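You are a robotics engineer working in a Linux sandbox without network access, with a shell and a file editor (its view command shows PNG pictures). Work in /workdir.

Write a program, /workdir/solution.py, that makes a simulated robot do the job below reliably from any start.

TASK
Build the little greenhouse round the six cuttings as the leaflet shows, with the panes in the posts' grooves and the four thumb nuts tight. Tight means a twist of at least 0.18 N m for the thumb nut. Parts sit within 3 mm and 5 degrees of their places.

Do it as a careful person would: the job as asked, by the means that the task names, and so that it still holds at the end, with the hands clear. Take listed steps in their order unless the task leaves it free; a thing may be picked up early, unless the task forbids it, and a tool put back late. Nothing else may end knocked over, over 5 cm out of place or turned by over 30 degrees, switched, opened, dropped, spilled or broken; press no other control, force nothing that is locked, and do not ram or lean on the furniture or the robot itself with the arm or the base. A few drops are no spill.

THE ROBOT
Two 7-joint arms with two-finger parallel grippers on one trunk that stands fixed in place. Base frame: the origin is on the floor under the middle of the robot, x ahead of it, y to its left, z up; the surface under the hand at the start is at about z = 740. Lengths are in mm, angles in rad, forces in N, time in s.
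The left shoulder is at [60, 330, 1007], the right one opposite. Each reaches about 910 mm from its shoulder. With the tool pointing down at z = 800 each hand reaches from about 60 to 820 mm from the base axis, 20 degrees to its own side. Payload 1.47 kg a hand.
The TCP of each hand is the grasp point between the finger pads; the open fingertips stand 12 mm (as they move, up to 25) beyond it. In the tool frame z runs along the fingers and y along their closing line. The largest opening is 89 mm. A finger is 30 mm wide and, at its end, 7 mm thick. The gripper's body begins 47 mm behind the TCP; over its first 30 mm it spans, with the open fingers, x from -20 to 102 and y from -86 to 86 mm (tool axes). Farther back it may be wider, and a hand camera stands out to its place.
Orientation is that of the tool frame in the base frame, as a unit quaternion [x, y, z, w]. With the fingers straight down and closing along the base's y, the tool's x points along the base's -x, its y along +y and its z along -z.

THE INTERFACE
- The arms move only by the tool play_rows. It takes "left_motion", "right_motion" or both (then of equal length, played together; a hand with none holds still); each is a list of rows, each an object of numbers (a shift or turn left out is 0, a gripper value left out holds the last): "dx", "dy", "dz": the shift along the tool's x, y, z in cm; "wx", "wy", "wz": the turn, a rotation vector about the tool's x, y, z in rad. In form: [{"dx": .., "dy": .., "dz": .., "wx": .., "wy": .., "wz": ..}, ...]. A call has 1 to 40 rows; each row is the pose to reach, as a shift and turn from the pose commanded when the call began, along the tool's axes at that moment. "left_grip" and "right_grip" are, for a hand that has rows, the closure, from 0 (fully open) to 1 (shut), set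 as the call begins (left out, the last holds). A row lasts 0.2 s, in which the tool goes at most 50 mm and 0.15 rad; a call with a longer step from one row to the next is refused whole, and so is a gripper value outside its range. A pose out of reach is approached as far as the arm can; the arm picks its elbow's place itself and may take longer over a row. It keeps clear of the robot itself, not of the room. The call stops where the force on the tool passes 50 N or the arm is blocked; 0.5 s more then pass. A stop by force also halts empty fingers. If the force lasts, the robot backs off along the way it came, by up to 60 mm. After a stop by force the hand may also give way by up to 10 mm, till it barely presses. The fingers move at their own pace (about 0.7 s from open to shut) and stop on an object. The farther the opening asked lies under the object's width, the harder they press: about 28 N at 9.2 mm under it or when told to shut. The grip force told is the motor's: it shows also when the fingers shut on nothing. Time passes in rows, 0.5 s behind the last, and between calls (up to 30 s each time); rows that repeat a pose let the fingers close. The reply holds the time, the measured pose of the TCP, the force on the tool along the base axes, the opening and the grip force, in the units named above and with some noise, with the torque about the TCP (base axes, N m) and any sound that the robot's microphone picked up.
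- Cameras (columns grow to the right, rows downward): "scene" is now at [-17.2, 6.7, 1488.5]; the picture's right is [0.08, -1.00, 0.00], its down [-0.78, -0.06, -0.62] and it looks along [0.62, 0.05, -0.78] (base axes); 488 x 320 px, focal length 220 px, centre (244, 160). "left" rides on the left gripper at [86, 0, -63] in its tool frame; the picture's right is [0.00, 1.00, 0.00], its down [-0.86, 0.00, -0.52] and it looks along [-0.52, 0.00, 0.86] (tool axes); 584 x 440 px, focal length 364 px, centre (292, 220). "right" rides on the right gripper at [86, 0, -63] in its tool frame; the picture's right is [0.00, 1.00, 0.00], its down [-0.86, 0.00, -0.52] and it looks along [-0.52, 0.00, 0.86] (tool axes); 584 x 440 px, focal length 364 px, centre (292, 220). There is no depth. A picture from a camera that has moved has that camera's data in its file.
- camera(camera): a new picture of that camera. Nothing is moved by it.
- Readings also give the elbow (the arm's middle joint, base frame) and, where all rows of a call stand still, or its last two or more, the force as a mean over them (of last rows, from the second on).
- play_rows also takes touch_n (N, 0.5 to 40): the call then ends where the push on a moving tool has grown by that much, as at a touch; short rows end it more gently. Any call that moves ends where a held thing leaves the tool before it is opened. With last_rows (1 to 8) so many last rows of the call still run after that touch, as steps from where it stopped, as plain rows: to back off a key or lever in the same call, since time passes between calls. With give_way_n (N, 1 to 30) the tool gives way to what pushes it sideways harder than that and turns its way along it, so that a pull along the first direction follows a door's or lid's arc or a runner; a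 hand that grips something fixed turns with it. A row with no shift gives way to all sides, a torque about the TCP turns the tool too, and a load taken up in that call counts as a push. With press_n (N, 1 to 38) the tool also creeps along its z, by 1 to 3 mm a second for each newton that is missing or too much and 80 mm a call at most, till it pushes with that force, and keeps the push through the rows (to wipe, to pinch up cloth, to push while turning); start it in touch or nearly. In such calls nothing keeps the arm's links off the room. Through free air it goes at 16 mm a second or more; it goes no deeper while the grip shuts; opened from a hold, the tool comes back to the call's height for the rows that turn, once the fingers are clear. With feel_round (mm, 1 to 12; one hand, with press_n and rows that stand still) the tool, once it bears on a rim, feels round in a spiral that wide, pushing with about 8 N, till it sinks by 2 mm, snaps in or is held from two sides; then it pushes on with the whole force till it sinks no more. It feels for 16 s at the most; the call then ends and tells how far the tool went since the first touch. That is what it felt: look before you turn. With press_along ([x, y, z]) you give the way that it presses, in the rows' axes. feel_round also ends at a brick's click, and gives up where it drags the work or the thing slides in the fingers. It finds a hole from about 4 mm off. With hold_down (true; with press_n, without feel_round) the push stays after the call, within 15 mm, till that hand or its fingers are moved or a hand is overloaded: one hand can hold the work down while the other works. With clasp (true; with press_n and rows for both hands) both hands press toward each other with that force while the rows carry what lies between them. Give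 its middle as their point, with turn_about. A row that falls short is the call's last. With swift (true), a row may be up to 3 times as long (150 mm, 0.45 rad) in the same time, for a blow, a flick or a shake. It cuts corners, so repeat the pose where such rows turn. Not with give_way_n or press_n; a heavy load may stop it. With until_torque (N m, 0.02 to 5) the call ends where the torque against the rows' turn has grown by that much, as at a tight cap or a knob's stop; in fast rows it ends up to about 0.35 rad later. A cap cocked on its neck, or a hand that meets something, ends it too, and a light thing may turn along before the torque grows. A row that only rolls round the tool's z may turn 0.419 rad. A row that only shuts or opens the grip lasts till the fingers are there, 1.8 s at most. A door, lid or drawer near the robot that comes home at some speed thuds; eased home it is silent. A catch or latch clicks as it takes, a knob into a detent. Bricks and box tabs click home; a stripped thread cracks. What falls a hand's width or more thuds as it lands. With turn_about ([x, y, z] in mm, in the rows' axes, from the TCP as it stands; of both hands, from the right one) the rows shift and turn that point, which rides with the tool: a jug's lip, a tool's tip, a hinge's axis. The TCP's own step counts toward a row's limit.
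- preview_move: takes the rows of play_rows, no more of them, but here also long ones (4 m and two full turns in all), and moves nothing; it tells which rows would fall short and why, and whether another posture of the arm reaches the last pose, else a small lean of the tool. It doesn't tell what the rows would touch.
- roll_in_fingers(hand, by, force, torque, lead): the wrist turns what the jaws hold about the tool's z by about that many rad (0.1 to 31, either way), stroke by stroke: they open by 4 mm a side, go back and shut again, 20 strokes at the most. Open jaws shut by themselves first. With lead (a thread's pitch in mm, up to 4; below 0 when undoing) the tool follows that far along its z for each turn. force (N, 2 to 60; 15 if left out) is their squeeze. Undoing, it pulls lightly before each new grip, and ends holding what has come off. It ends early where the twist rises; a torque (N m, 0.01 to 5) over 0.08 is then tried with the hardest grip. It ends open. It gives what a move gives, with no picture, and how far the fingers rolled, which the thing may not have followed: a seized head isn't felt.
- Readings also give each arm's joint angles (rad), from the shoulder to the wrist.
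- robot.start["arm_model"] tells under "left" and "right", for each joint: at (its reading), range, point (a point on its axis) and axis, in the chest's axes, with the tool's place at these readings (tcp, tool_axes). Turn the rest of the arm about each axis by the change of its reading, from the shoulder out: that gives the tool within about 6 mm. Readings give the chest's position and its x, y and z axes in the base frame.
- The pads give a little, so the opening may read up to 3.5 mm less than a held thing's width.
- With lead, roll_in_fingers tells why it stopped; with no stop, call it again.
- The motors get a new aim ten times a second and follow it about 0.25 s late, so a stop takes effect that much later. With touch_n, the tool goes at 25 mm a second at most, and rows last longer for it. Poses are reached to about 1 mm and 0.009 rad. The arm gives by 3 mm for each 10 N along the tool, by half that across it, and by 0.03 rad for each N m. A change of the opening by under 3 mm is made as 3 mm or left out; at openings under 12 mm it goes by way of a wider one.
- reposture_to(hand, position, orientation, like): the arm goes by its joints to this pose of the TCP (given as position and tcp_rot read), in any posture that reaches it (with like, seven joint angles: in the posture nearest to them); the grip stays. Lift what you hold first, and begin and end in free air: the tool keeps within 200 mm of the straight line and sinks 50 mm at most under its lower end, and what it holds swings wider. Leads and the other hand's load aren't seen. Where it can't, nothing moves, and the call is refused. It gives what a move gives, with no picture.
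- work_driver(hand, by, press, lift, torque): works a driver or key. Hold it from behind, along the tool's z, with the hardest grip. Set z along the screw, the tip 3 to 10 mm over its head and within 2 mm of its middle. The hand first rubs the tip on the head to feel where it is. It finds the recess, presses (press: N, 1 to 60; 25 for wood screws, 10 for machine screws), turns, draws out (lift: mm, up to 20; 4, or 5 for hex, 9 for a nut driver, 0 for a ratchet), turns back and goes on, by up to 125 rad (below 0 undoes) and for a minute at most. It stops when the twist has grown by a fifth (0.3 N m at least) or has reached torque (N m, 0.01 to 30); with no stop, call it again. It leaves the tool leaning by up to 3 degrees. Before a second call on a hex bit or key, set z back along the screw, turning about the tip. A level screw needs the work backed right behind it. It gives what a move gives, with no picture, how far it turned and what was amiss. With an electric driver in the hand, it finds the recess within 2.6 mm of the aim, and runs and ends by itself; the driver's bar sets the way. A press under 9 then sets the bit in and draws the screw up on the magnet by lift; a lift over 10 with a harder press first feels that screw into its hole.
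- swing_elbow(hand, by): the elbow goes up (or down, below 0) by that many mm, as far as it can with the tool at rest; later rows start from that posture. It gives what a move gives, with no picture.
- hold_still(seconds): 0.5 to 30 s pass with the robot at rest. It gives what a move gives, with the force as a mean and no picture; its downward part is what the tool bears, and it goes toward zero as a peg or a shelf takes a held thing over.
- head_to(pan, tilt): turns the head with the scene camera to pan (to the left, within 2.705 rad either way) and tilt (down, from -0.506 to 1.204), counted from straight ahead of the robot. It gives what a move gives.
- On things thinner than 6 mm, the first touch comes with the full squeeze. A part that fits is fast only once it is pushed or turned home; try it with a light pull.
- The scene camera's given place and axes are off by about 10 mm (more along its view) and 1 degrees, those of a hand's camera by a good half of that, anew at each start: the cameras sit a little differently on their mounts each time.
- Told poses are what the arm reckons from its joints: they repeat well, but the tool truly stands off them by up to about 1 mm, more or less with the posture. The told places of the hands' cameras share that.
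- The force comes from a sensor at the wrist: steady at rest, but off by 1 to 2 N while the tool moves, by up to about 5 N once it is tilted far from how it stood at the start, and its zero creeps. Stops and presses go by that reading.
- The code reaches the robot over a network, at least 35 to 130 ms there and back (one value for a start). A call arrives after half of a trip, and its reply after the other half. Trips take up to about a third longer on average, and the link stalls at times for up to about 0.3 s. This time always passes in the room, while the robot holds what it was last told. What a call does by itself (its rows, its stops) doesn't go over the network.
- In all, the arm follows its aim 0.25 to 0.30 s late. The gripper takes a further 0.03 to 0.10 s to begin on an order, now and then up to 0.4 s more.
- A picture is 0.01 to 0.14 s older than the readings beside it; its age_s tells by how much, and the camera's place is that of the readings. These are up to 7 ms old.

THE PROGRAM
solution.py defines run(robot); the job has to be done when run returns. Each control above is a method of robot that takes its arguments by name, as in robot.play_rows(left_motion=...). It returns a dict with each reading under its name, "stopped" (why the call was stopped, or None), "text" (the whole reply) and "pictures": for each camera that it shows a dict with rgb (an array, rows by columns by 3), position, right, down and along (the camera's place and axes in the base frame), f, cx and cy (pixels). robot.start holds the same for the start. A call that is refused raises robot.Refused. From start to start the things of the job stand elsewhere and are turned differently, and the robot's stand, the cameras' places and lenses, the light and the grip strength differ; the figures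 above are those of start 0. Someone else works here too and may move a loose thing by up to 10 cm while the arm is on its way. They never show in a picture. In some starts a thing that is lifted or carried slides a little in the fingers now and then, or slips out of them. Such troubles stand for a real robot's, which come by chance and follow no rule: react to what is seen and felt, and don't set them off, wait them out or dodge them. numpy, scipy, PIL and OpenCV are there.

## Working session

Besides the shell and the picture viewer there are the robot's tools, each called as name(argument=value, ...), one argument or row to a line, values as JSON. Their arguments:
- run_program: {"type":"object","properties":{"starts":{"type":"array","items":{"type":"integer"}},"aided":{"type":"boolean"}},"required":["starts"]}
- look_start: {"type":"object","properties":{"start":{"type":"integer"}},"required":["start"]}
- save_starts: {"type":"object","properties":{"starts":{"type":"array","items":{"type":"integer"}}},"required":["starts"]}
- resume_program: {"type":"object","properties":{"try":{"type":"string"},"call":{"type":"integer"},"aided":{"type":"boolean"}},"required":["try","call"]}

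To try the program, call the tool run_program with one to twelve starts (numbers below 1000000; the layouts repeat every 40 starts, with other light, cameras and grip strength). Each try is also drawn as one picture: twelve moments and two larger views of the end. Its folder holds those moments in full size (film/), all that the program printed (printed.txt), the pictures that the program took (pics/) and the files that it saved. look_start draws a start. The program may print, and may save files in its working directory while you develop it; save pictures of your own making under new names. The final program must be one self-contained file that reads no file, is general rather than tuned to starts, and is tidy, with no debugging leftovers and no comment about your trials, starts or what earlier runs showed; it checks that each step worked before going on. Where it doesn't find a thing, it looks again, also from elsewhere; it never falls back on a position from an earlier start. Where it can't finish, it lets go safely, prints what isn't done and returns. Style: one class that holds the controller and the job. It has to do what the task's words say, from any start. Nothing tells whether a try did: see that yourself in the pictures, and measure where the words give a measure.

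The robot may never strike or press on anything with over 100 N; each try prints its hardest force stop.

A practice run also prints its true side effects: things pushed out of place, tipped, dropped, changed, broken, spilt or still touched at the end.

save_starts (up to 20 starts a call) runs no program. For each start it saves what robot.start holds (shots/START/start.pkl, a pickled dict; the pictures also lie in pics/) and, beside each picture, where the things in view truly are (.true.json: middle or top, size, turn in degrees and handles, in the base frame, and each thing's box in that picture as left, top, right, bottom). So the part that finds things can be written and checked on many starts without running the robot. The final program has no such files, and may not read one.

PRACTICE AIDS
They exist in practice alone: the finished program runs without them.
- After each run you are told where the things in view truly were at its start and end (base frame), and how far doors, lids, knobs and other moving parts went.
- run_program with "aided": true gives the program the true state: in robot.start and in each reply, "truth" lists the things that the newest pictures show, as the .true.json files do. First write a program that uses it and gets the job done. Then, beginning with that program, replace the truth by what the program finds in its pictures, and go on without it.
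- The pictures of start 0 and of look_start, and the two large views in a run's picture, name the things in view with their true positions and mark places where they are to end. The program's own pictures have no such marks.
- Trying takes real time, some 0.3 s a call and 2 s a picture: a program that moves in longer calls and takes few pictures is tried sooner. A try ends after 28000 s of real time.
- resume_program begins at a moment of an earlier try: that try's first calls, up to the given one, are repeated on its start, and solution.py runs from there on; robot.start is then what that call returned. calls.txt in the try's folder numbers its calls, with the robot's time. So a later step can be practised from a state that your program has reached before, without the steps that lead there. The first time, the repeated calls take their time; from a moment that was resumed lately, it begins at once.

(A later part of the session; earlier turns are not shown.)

View /workdir/v/s0_scene.png

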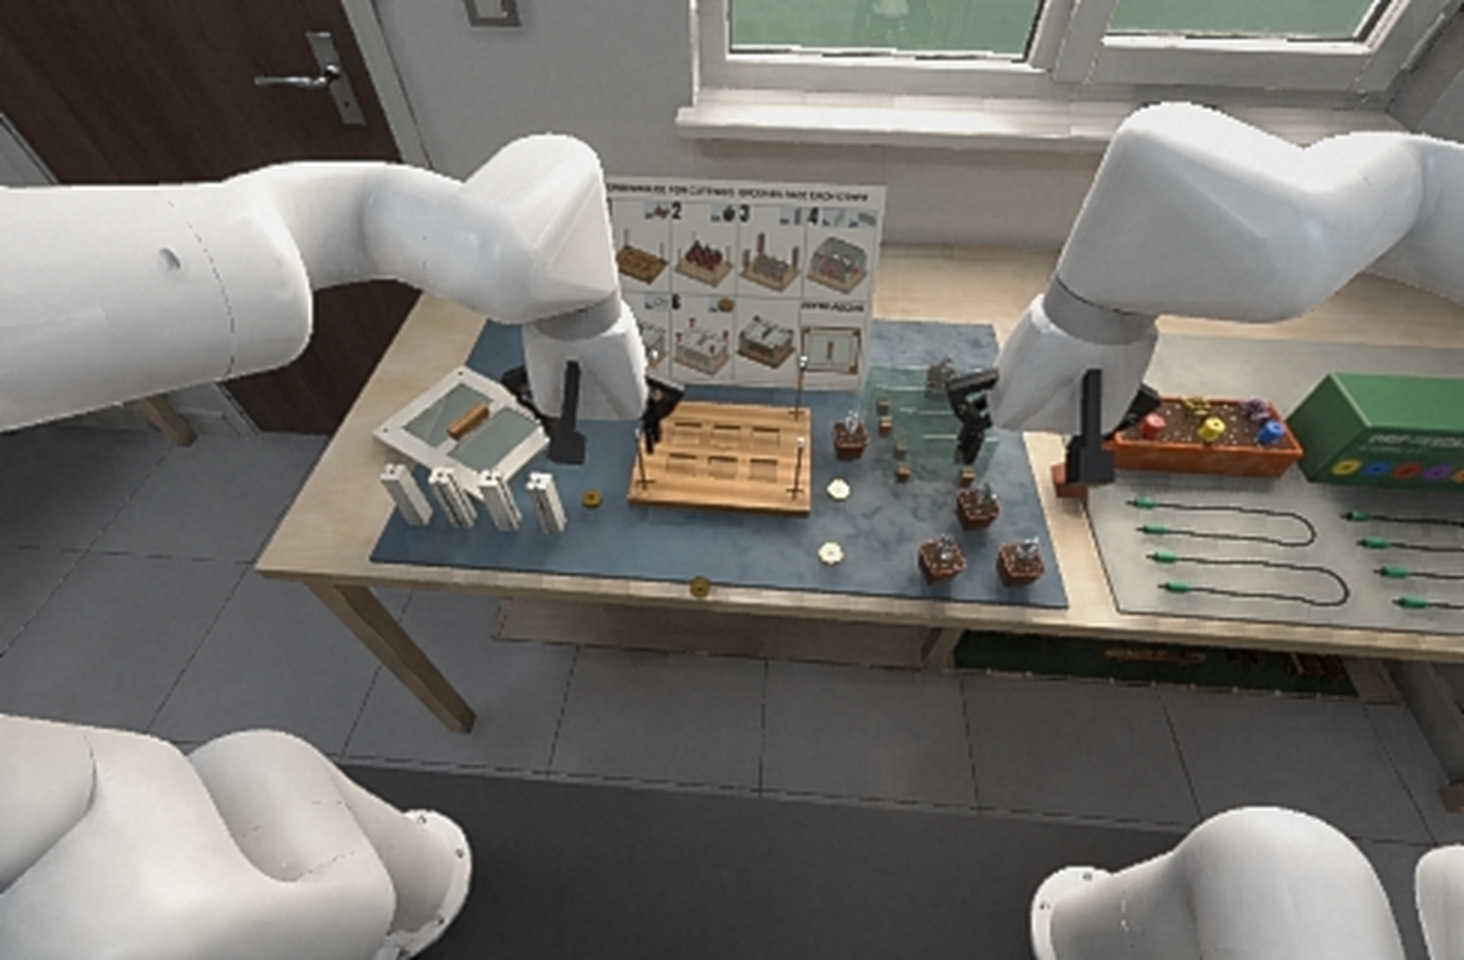

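View /workdir/v/s0_left.png

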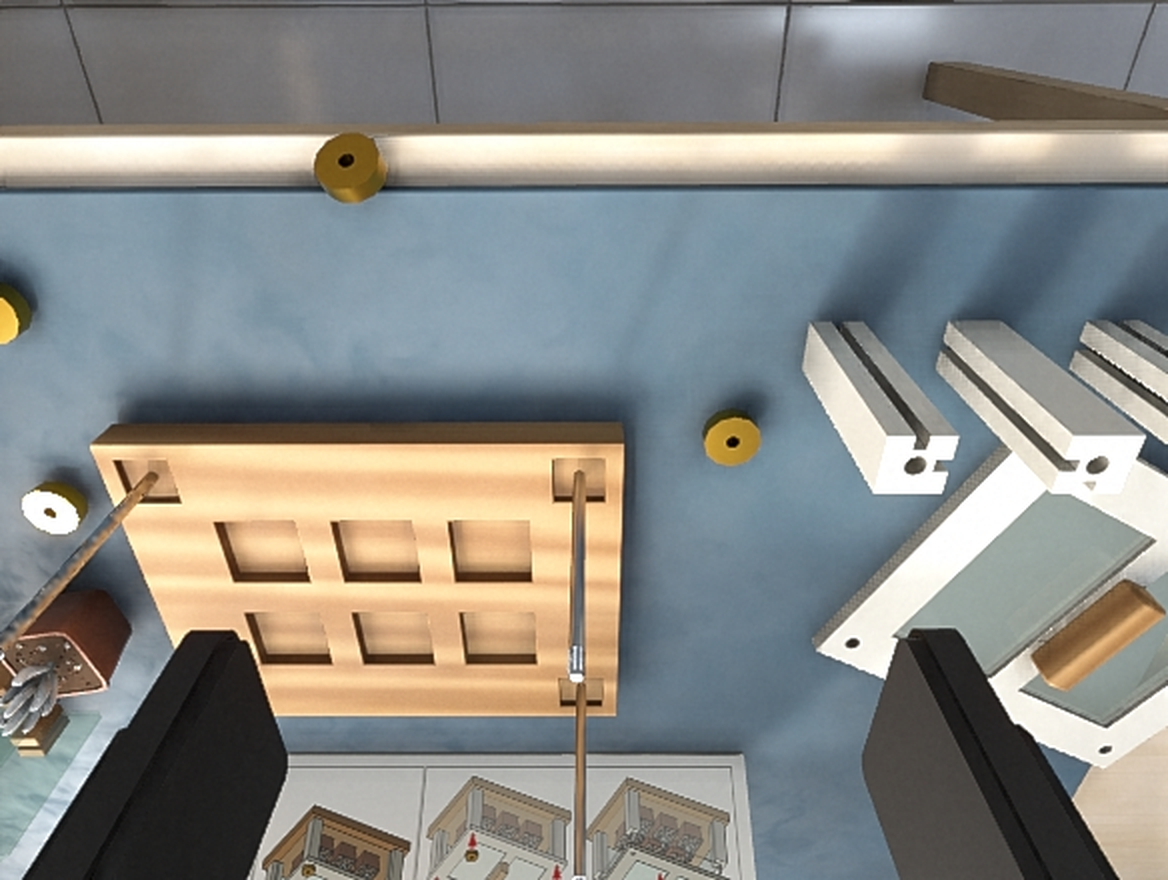

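View /workdir/v/s0_right.png

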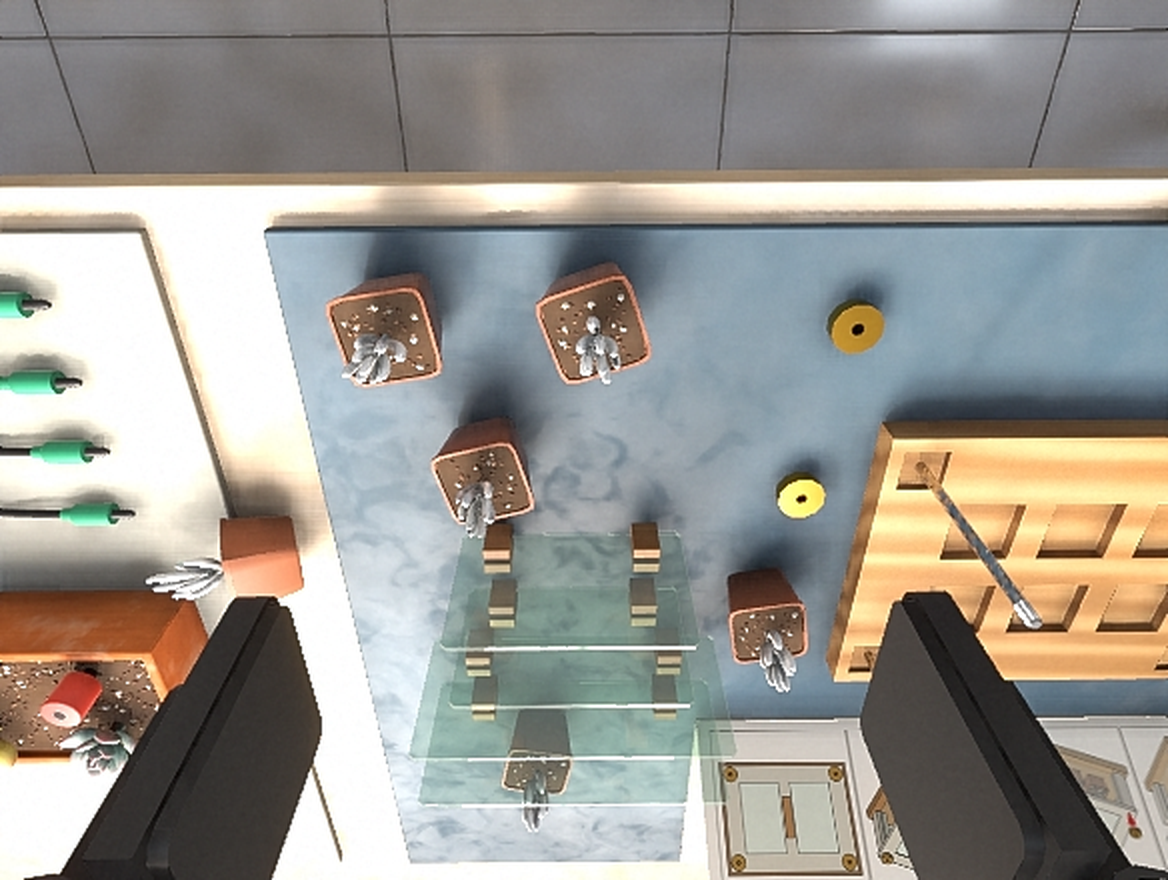

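```bash
cd /workdir; python3 -c "
from PIL import Image, ImageDraw
for b in range(0,40,8):
    W=Image.new('RGB',(1760,1440))
    for i in range(8):
        im=Image.open(f'shots/{b+i}/pics/000_scene.png').crop((70,60,422,204)).resize((880,360),Image.LANCZOS)
        ImageDraw.Draw(im).text((5,5),str(b+i),fill=(255,255,0))
        W.paste(im,((i%2)*880,(i//2)*360))
    W.save(f'v/m{b}.png')
"
```

```text
(no output)
```

View /workdir/v/m0.png

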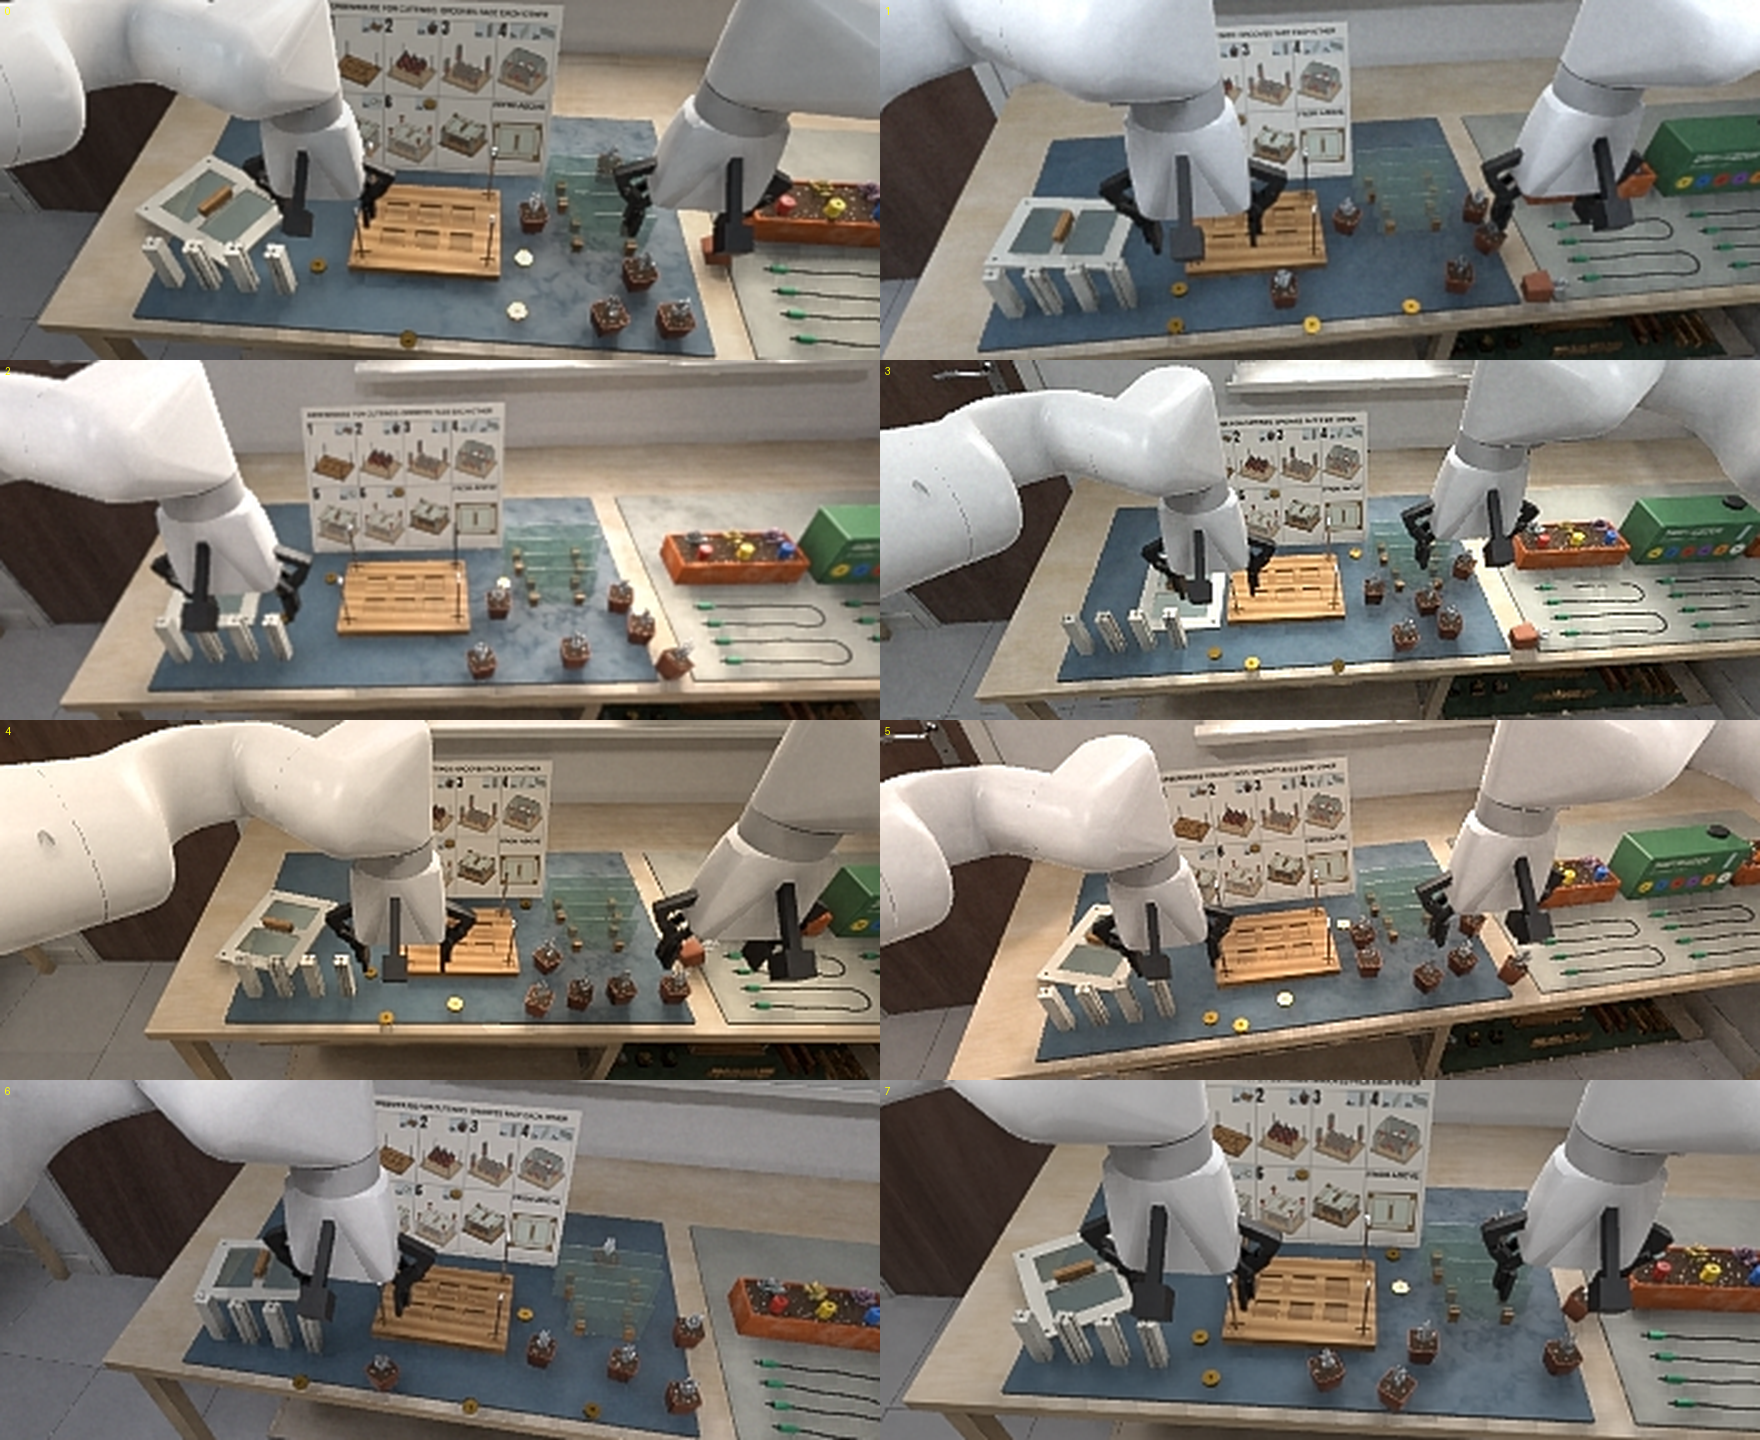

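View /workdir/v/m8.png

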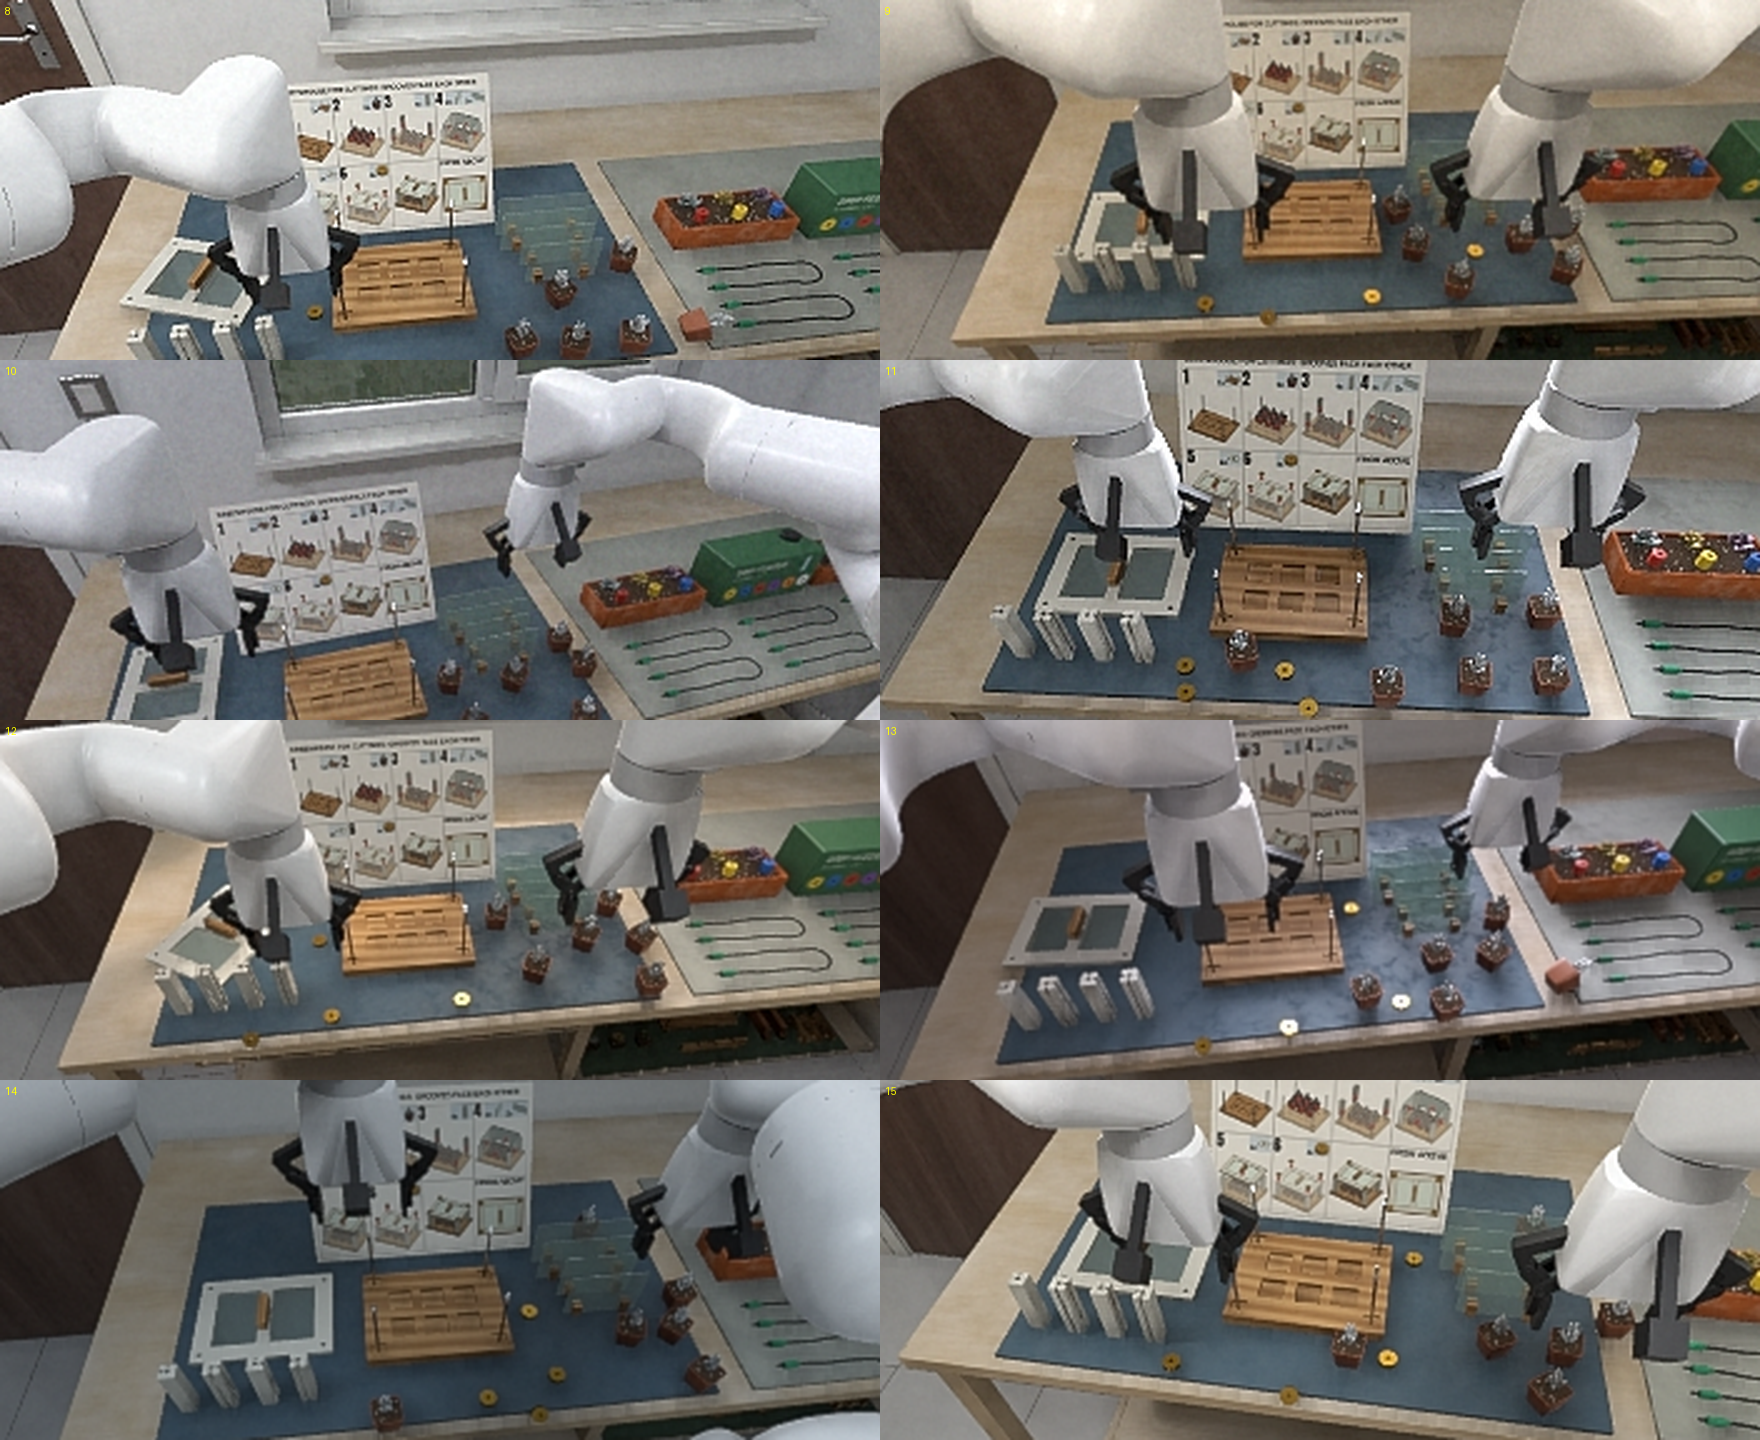

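```bash
cd /workdir; cat > devlib.py <<'E'
import numpy as np, pickle
from scipy.spatial.transform import Rotation as Rot
DOWN=np.diag([-1.,1.,-1.])
def rz(a): return Rot.from_euler('z',a,degrees=True).as_matrix()
def ry(a): return Rot.from_euler('y',a,degrees=True).as_matrix()
def rx(a): return Rot.from_euler('x',a,degrees=True).as_matrix()
def ori(yaw=0,pitch=0,roll=0): return rz(yaw)@ry(-pitch)@rx(roll)@DOWN
class Dev:
    def __init__(s,robot):
        s.r=robot; s.last=robot.start; s.cmd={h:s.pose(h) for h in('left','right')}; s.pics=[]
    def pose(s,h):
        return np.array(s.last[h+'_position']),Rot.from_quat(s.last[h+'_tcp_rot']).as_matrix()
    def rows(s,h,p,R,step=40,turn=.12):
        p0,R0=s.cmd[h]; d=R0.T@(np.array(p,float)-p0); w=Rot.from_matrix(R0.T@R).as_rotvec()
        n=int(max(1,np.ceil(np.linalg.norm(d)/step),np.ceil(np.linalg.norm(w)/turn)))
        return [dict(zip(('dx','dy','dz','wx','wy','wz'),map(float,np.r_[d/10,w]*(i+1)/n))) for i in range(n)]
    def move(s,h,p,R=None,grip=None,step=40,turn=.12,quiet=False,**kw):
        if R is None: R=s.cmd[h][1]
        rows=s.rows(h,p,R,step,turn)
        a={h+'_motion':rows}
        if grip is not None: a[h+'_grip']=grip
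        s.last=s.r.play_rows(**a,**kw)
        s.cmd[h]=(np.array(p,float),R)
        q,Q=s.pose(h)
        if s.last['stopped'] or np.linalg.norm(q-p)>5: s.cmd[h]=(q,Q)
        if not quiet: print(h,'to',np.round(p,1),'at',q,'rot err %.3f'%Rot.from_matrix(Q.T@R).magnitude(),'F',s.last[h+'_wrist_force'],'T',s.last[h+'_wrist_torque'],'w',s.last[h+'_grip_width'],s.last[h+'_grip_force'],'stop',s.last['stopped'],'t',s.last['clock'],'q',s.last[h+'_joint angles'])
        return s.last
    def pic(s,c):
        s.last=s.r.camera(camera=c); p=s.last['pictures'][c]; s.pics.append(p); return p
E
cat > solution.py <<'E'
import sys, os
sys.path.insert(0,'/workdir')
from devlib import *
def run(robot):
    d=Dev(robot); print(os.getcwd())
    print(robot.start.get('truth'))
    r=d.move('right',[400,-300,1040],ori())
    print(r['text']); print(list(r.keys()), list(r.get('pictures',{}).keys()))
    d.move('left',[450,130,1050],ori(0,30))
    d.move('left',[600,140,1000],ori(0,55)); r=d.pic('left'); print(d.last['text'])
    d.move('left',[600,0,1000],ori(0,55)); d.pic('left')
    d.move('left',[700,0,1010],ori(0,55)); d.pic('left')
    d.move('left',[700,140,1010],ori(0,55)); d.pic('left')
    d.move('left',[700,140,980],ori(0,30)); d.pic('left')
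    d.move('left',[700,0,980],ori(0,30)); d.pic('left')
    d.move('left',[600,65,980],ori(0,0)); d.pic('left')
    d.move('left',[600,65,950],ori(0,-25)); d.pic('left')
    d.move('left',[500,65,930],ori(0,0)); d.pic('left')
    d.move('left',[450,380,930],ori(0,0)); d.pic('left')
    d.move('left',[500,380,900],ori(0,-20)); d.pic('left')
    d.move('left',[600,450,930],ori(0,0)); d.pic('left')
    d.move('left',[400,450,1000],ori(0,0))
    d.move('right',[560,-235,930],ori(0,0)); d.pic('right')
    d.move('right',[670,-235,930],ori(0,0)); d.pic('right')
    d.move('right',[440,-260,870],ori(0,0)); d.pic('right')
    d.move('right',[570,-440,870],ori(0,0)); d.pic('right')
    d.move('right',[400,-450,1000],ori(0,0)); d.pic('scene')
    print(d.last.get('truth'))
E
```

```text
(no output)
```

run_program(
  starts=[0],
  aided=true,
)

```text
start 0: the program ran to its end; ended at 34 s after 37 calls; force stops 0; side effects: none; picture: runs/004_start0/film.png
truly, at the start (base frame, mm): cocoon cutting middle [448.0, -222.0, 791.0], turned -71.0 degrees; cocoon cutting middle [605.0, -443.0, 773.0], turned -92.0 degrees; cocoon cutting middle [647.0, -115.0, 791.0], turned -80.0 degrees; cocoon cutting middle [451.0, -321.0, 791.0], turned -171.0 degrees; cocoon cutting middle [535.0, -281.0, 791.0], turned 105.0 degrees; cocoon cutting middle [782.0, -262.0, 791.0], turned -102.0 degrees; corner post middle [480.0, 470.0, 799.0], turned 0.0 degrees; corner post middle [480.0, 408.0, 799.0], turned -180.0 degrees; corner post middle [480.0, 346.0, 799.0], turned -90.0 degrees; corner post middle [480.0, 284.0, 799.0], turned 90.0 degrees; long pane middle [735.0, -235.0, 796.0], turned -90.0 degrees; long pane middle [690.0, -235.0, 796.0], turned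 -90.0 degrees; short pane middle [645.0, -235.0, 796.0], turned -90.0 degrees; short pane middle [600.0, -235.0, 796.0], turned -90.0 degrees; greenhouse roof middle [645.0, 451.0, 765.0], turned -118.0 degrees; thumb nut middle [402.0, 78.0, 751.0], turned 154.0 degrees
truly, at the end (base frame, mm): cocoon cutting middle [448.0, -222.0, 791.0], turned -71.0 degrees; cocoon cutting middle [605.0, -443.0, 773.0], turned -92.0 degrees; cocoon cutting middle [647.0, -115.0, 791.0], turned -80.0 degrees; cocoon cutting middle [451.0, -321.0, 791.0], turned -171.0 degrees; cocoon cutting middle [535.0, -281.0, 791.0], turned 105.0 degrees; cocoon cutting middle [782.0, -262.0, 791.0], turned -102.0 degrees; corner post middle [480.0, 470.0, 799.0], turned 0.0 degrees; corner post middle [480.0, 408.0, 799.0], turned -180.0 degrees; corner post middle [480.0, 346.0, 799.0], turned -90.0 degrees; corner post middle [480.0, 284.0, 799.0], turned 90.0 degrees; long pane middle [735.0, -235.0, 796.0], turned -90.0 degrees; long pane middle [690.0, -235.0, 796.0], turned -90.0 degrees; short pane middle [645.0, -235.0, 796.0], turned -90.0 degrees; short pane middle [600.0, -235.0, 796.0], turned -90.0 degrees; greenhouse roof middle [645.0, 451.0, 765.0], turned -118.0 degrees; thumb nut middle [402.0, 78.0, 751.0], turned 154.0 degrees
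.679, 1.061, -2.896]
right to [ 400 -450 1000] at [ 399.7 -450.  1000.2] rot err 0.007 F [-0.1, 0.1, 0.7] T [-0.02, 0.0, 0.01] w 88.7 0.0 stop None t 34.1 q [0.927, -0.831, -0.955, 2.288, -0.654, 1.443, -2.882]
[{'name': 'cocoon cutting', 'centre': [448.0, -222.0, 791.0], 'size': [46.0, 46.0, 84.0], 'yaw': -71.0, 'tilt': 0, 'foot_top_z': [749.0, 833.0]}, {'name': 'cocoon cutting', 'centre': [605.0, -443.0, 773.0], 'size': [46.0, 46.0, 84.0], 'yaw': -92.0, 'tilt': 66, 'foot_top_z': [735.0, 810.0]}, {'name': 'cocoon cutting', 'centre': [647.0, -115.0, 791.0], 'size': [46.0, 46.0, 84.0], 'yaw': -80.0, 'tilt': 0, 'foot_top_z': [749.0, 833.0]}, {'name': 'cocoon cutting', 'centre': [451.0, -321.0, 791.0], 'size': [46.0, 46.0, 84.0], 'yaw': -171.0, 'tilt': 0, 'foot_top_z': [749.0, 833.0]}, {'name': 'cocoon cutting', 'centre': [535.0, -281.0, 791.0], 'size': [46.0, 46.0, 84.0], 'yaw': 105.0, 'tilt': 0, 'foot_top_z': [749.0, 833.0]}, {'name': 'cocoon cutting', 'centre': [782.0, -262.0, 791.0], 'size': [46.0, 46.0, 84.0], 'yaw': -102.0, 'tilt': 0, 'foot_top_z': [749.0, 833.0]}, {'name': 'corner post', 'centre': [480.0, 470.0, 799.0], 'size': [24.0, 24.0, 100.0], 'yaw': 0.0, 'tilt': 0, 'foot_top_z': [749.0, 849.0]}, {'name': 'corner post', 'centre': [480.0, 408.0, 799.0], 'size': [24.0, 24.0, 100.0], 'yaw': -180.0, 'tilt': 0, 'foot_top_z': [749.0, 849.0]}, {'name': 'corner post', 'centre': [480.0, 346.0, 799.0], 'size': [24.0, 24.0, 100.0], 'yaw': -90.0, 'tilt': 0, 'foot_top_z': [749.0, 849.0]}, {'name': 'corner post', 'centre': [480.0, 284.0, 799.0], 'size': [24.0, 24.0, 100.0], 'yaw': 90.0, 'tilt': 0, 'foot_top_z': [749.0, 849.0]}, {'name': 'long pane', 'centre': [735.0, -235.0, 796.0], 'size': [191.0, 3.0, 94.0], 'yaw': -90.0, 'tilt': 0, 'foot_top_z': [749.0, 843.0]}, {'name': 'long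 pane', 'centre': [690.0, -235.0, 796.0], 'size': [191.0, 3.0, 94.0], 'yaw': -90.0, 'tilt': 0, 'foot_top_z': [749.0, 843.0]}, {'name': 'short pane', 'centre': [645.0, -235.0, 796.0], 'size': [135.0, 3.0, 94.0], 'yaw': -90.0, 'tilt': 0, 'foot_top_z': [749.0, 843.0]}, {'name': 'short pane', 'centre': [600.0, -235.0, 796.0], 'size': [135.0, 3.0, 94.0], 'yaw': -90.0, 'tilt': 0, 'foot_top_z': [749.0, 843.0]}, {'name': 'greenhouse roof', 'centre': [645.0, 451.0, 765.0], 'size': [236.0, 180.0, 32.0], 'yaw': -118.0, 'tilt': 0, 'foot_top_z': [749.0, 781.0]}, {'name': 'thumb nut', 'centre': [402.0, 78.0, 751.0], 'size': [27.0, 27.0, 13.0], 'yaw': 154.0, 'tilt': 49, 'foot_top_z': [733.0, 769.0]}]
```

```bash
cd /workdir; ls runs/004_start0 runs/004_start0/pics | head -70; cut -c1-260 runs/004_start0/printed.txt | head -70; cat runs/004_start0/calls.txt | cut -c1-150 | head -8
cat > mont.py <<'E'
import sys
from PIL import Image, ImageDraw
import os
def mont(files,out,cols=2,k=1.0,crop=None):
    ims=[]
    for f in files:
        im=Image.open(f).convert('RGB')
        if crop: im=im.crop(crop)
        im=im.resize((int(im.width*k),int(im.height*k)),Image.LANCZOS)
        ImageDraw.Draw(im).text((3,3),os.path.basename(f),fill=(255,0,255)); ims.append(im)
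    w=max(i.width for i in ims); h=max(i.height for i in ims)
    W=Image.new('RGB',(w*cols,h*((len(ims)+cols-1)//cols)))
    for i,im in enumerate(ims): W.paste(im,((i%cols)*w,(i//cols)*h))
    W.save(out)
if __name__=='__main__':
    mont(sys.argv[4:],sys.argv[1],int(sys.argv[2]),float(sys.argv[3]))
E
```

```text
runs/004_start0:
calls.txt
film
film.png
pics
printed.txt
solution.py

runs/004_start0/pics:
000_left.json
000_left.png
000_right.json
000_right.png
000_scene.json
000_scene.png
004_left.json
004_left.png
007_left.json
007_left.png
009_left.json
009_left.png
011_left.json
011_left.png
013_left.json
013_left.png
016_left.json
016_left.png
018_left.json
018_left.png
020_left.json
020_left.png
023_left.json
023_left.png
025_left.json
025_left.png
027_left.json
027_left.png
030_left.json
030_left.png
033_right.json
033_right.png
036_right.json
036_right.png
038_right.json
038_right.png
040_right.json
040_right.png
043_scene.json
043_scene.png
/workdir/runs/004_start0
[{'name': 'cocoon cutting', 'centre': [448.0, -222.0, 791.0], 'size': [46.0, 46.0, 84.0], 'yaw': -71.0, 'tilt': 0, 'foot_top_z': [749.0, 833.0]}, {'name': 'cocoon cutting', 'centre': [605.0, -443.0, 773.0], 'size': [46.0, 46.0, 84.0], 'yaw': -92.0, 'tilt': 66,
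right to [ 400 -300 1040] at [ 399.8 -300.1 1040.1] rot err 0.004 F [0.0, -0.4, 0.2] T [0.06, 0.0, 0.02] w 88.7 0.1 stop None t 1.6 q [1.223, -0.789, -0.805, 2.246, -0.539, 1.511, -2.519]
clock: 1.6
left_position: [430.6, 170.3, 996.8]
left_tcp_rot: [0.0, 1.0, 0.0, 0.0]
left_wrist_force: [0.3, 0.0, 0.0]
left_wrist_torque: [-0.01, 0.04, 0.0]
left_grip_width: 88.7
left_grip_force: 0.0
left_joint angles: [0.679, -0.246, -0.248, 2.204, -0.065, 1.178, -2.679]
left_elbow: [50.9, 354.0, 1304.0]
right_position: [399.8, -300.1, 1040.1]
right_tcp_rot: [-0.001, 1.0, 0.0, 0.002]
right_wrist_force: [0.0, -0.4, 0.2]
right_wrist_torque: [0.06, 0.0, 0.02]
right_grip_width: 88.7
right_grip_force: 0.1
right_joint angles: [1.223, -0.789, -0.805, 2.246, -0.539, 1.511, -2.519]
right_elbow: [32.9, -514.1, 1239.1]
right joints allow a turn about the tool's z of: [6.283, -1.396]
chest position: [0.2, 0.1, 1007.1]
chest axes: [[1.0, 0.0, 0.0], [0.0, 1.0, 0.0], [0.0, 0.0, 1.0]]
head pan, tilt: [0.079, 0.897]
['stopped', 'text', 'clock', 'left_position', 'left_tcp_rot', 'left_wrist_force', 'left_wrist_torque', 'left_grip_width', 'left_grip_force', 'left_joint angles', 'left_elbow', 'right_position', 'right_tcp_rot', 'right_wrist_force', 'right_wrist_torque', 'right
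left to [ 450  130 1050] at [ 450.4  129.6 1050.3] rot err 0.009 F [-0.6, 0.4, -0.4] T [-0.05, -0.11, -0.03] w 88.7 0.0 stop None t 3.2 q [0.62, -0.45, -0.031, 2.398, -0.422, 0.798, -2.313]
left to [ 600  140 1000] at [ 600.5  140.3 1000.6] rot err 0.002 F [-0.5, 0.4, -0.3] T [0.02, -0.11, 0.0] w 88.7 0.0 stop None t 4.7 q [0.23, -0.019, 0.091, 2.236, -1.604, 0.26, -1.344]
taken
left to [ 600    0 1000] at [ 5.9980e+02 -8.0000e-01  1.0004e+03] rot err 0.007 F [-0.7, 0.1, -0.5] T [0.03, -0.13, 0.02] w 88.7 0.0 stop None t 6.2 q [0.407, 0.19, 0.253, 1.993, -1.408, 0.565, -1.384]
left to [ 700    0 1010] at [7.0080e+02 1.0000e-01 1.0098e+03] rot err 0.004 F [-0.7, 0.2, -0.5] T [0.0, -0.14, -0.02] w 88.7 0.0 stop None t 7.5 q [0.347, 0.44, 0.227, 1.655, -1.321, 0.524, -1.6]
left to [ 700  140 1010] at [ 699.4  139.4 1009.8] rot err 0.001 F [-0.6, 0.2, -0.5] T [0.01, -0.14, 0.02] w 88.7 0.0 stop None t 9.1 q [0.154, 0.255, 0.115, 1.908, -1.433, 0.236, -1.583]
left to [700 140 980] at [700.  139.4 980.1] rot err 0.005 F [-0.4, 0.2, -0.2] T [-0.03, -0.08, -0.01] w 88.7 0.0 stop None t 10.6 q [-0.04, 0.375, 0.412, 1.735, -0.534, 0.611, -2.461]
left to [700   0 980] at [7.008e+02 5.000e-01 9.805e+02] rot err 0.005 F [-0.2, 0.5, -0.3] T [-0.04, -0.06, -0.01] w 88.7 0.0 stop None t 12.1 q [0.255, 0.592, 0.387, 1.389, -0.663, 0.826, -2.238]
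left to [600  65 980] at [600.4  64.6 979.9] rot err 0.006 F [0.2, -0.1, -0.4] T [-0.01, 0.05, 0.0] w 88.7 0.1 stop None t 13.8 q [0.056, 0.504, 0.541, 1.398, -0.258, 1.309, -2.538]
left to [600  65 950] at [600.1  64.5 953.1] rot err 0.042 F [1.0, 0.2, 0.2] T [-0.05, 0.14, -0.01] w 88.7 0.1 stop None t 15.5 q [0.284, 1.089, 0.48, 0.421, -0.225, 2.018, -2.609]
left to [500  65 930] at [500.5  65.1 928.5] rot err 0.043 F [0.2, -0.1, 0.0] T [0.0, 0.02, -0.01] w 88.7 0.1 stop None t 17.5 q [-0.204, 0.225, 0.806, 1.963, -0.225, 1.0, -2.438]
left to [450 380 930] at [450.5 380.3 926.2] rot err 0.042 F [0.1, 0.2, -0.2] T [-0.04, 0.01, -0.02] w 88.7 0.0 stop None t 19.9 q [0.654, -0.321, -0.749, 2.414, -0.265, 0.942, -3.06]
left to [500 380 900] at [501.7 379.7 899. ] rot err 0.040 F [0.6, 0.0, 0.2] T [-0.03, 0.08, -0.01] w 88.7 0.1 stop None t 21.5 q [2.056, -0.468, -2.009, 1.904, -0.405, 1.377, -2.922]
left to [600 450 930] at [600.6 449.9 933.6] rot err 0.038 F [0.4, -0.3, 0.3] T [0.02, 0.06, 0.0] w 88.7 0.1 stop None t 23.0 q [1.932, -0.613, -1.916, 1.761, -0.625, 1.18, -2.95]
left to [ 400  450 1000] at [397.8 449.7 994.9] rot err 0.044 F [-0.1, 0.2, 0.0] T [-0.04, -0.01, -0.02] w 88.7 0.0 stop None t 24.9 q [0.897, -0.866, -0.941, 2.335, -0.684, 1.405, -2.868]
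right to [ 560 -235  930] at [ 560.5 -235.3  930.6] rot err 0.006 F [0.3, 0.0, 0.3] T [0.01, 0.03, 0.0] w 88.7 0.2 stop None t 26.8 q [2.192, -0.49, -1.836, 1.918, -0.52, 1.147, -2.585]
right to [ 670 -235  930] at [ 670.  -235.2  930. ] rot err 0.004 F [0.3, -0.2, 0.3] T [0.03, 0.04, 0.01] w 88.7 0.0 stop None t 28.2 q [2.621, -0.789, -2.112, 1.375, -0.672, 1.349, -2.621]
right to [ 440 -260  870] at [ 439.9 -259.6  869.9] rot err 0.003 F [-0.3, 0.1, 0.3] T [-0.01, -0.05, 0.01] w 88.7 0.0 stop None t 30.3 q [1.47, -0.431, -1.262, 2.464, -0.538, 0.89, -2.548]
right to [ 570 -440  870] at [ 570.2 -440.1  870.3] rot err 0.003 F [0.3, -0.4, 0.1] T [0.06, 0.02, 0.02] w 88.7 0.0 stop None t 32.2 q [1.897, -0.632, -1.948, 1.934, -0.679, 1.061, -2.896]
right to [ 400 -450 1000] at [ 399.7 -450.  1000.2] rot err 0.007 F [-0.1, 0.1, 0.7] T [-0.02, 0.0, 0.01] w 88.7 0.0 stop None t 34.1 q [0.927, -0.831, -0.955, 2.288, -0.654, 1.443, -2.882]
[{'name': 'cocoon cutting', 'centre': [448.0, -222.0, 791.0], 'size': [46.0, 46.0, 84.0], 'yaw': -71.0, 'tilt': 0, 'foot_top_z': [749.0, 833.0]}, {'name': 'cocoon cutting', 'centre': [605.0, -443.0, 773.0], 'size': [46.0, 46.0, 84.0], 'yaw': -92.0, 'tilt': 66,
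1 1.6 s play_rows
2 3.2 s play_rows
3 4.7 s play_rows
4 4.8 s camera
5 6.2 s play_rows
6 6.3 s camera
7 7.5 s play_rows
8 7.6 s camera
```

```bash
cd /workdir; P=runs/004_start0/pics; python3 -c "
from PIL import Image
W=Image.new('RGB',(1752,1320))
for i,n in enumerate(['004','007','011','009']):
    im=Image.open('$P/%s_left.png'%n).rotate(180).resize((876,660),Image.LANCZOS); W.paste(im,((i%2)*876,(i//2)*660))
W.save('v/a.png')"; python3 mont.py v/b.png 2 1.4 $P/013_left.png $P/018_left.png $P/020_left.png $P/023_left.png;  python3 mont.py v/c.png 2 1.4 $P/025_left.png $P/030_left.png $P/033_right.png $P/036_right.png $P/038_right.png $P/040_right.png
```

```text
(no output)
```

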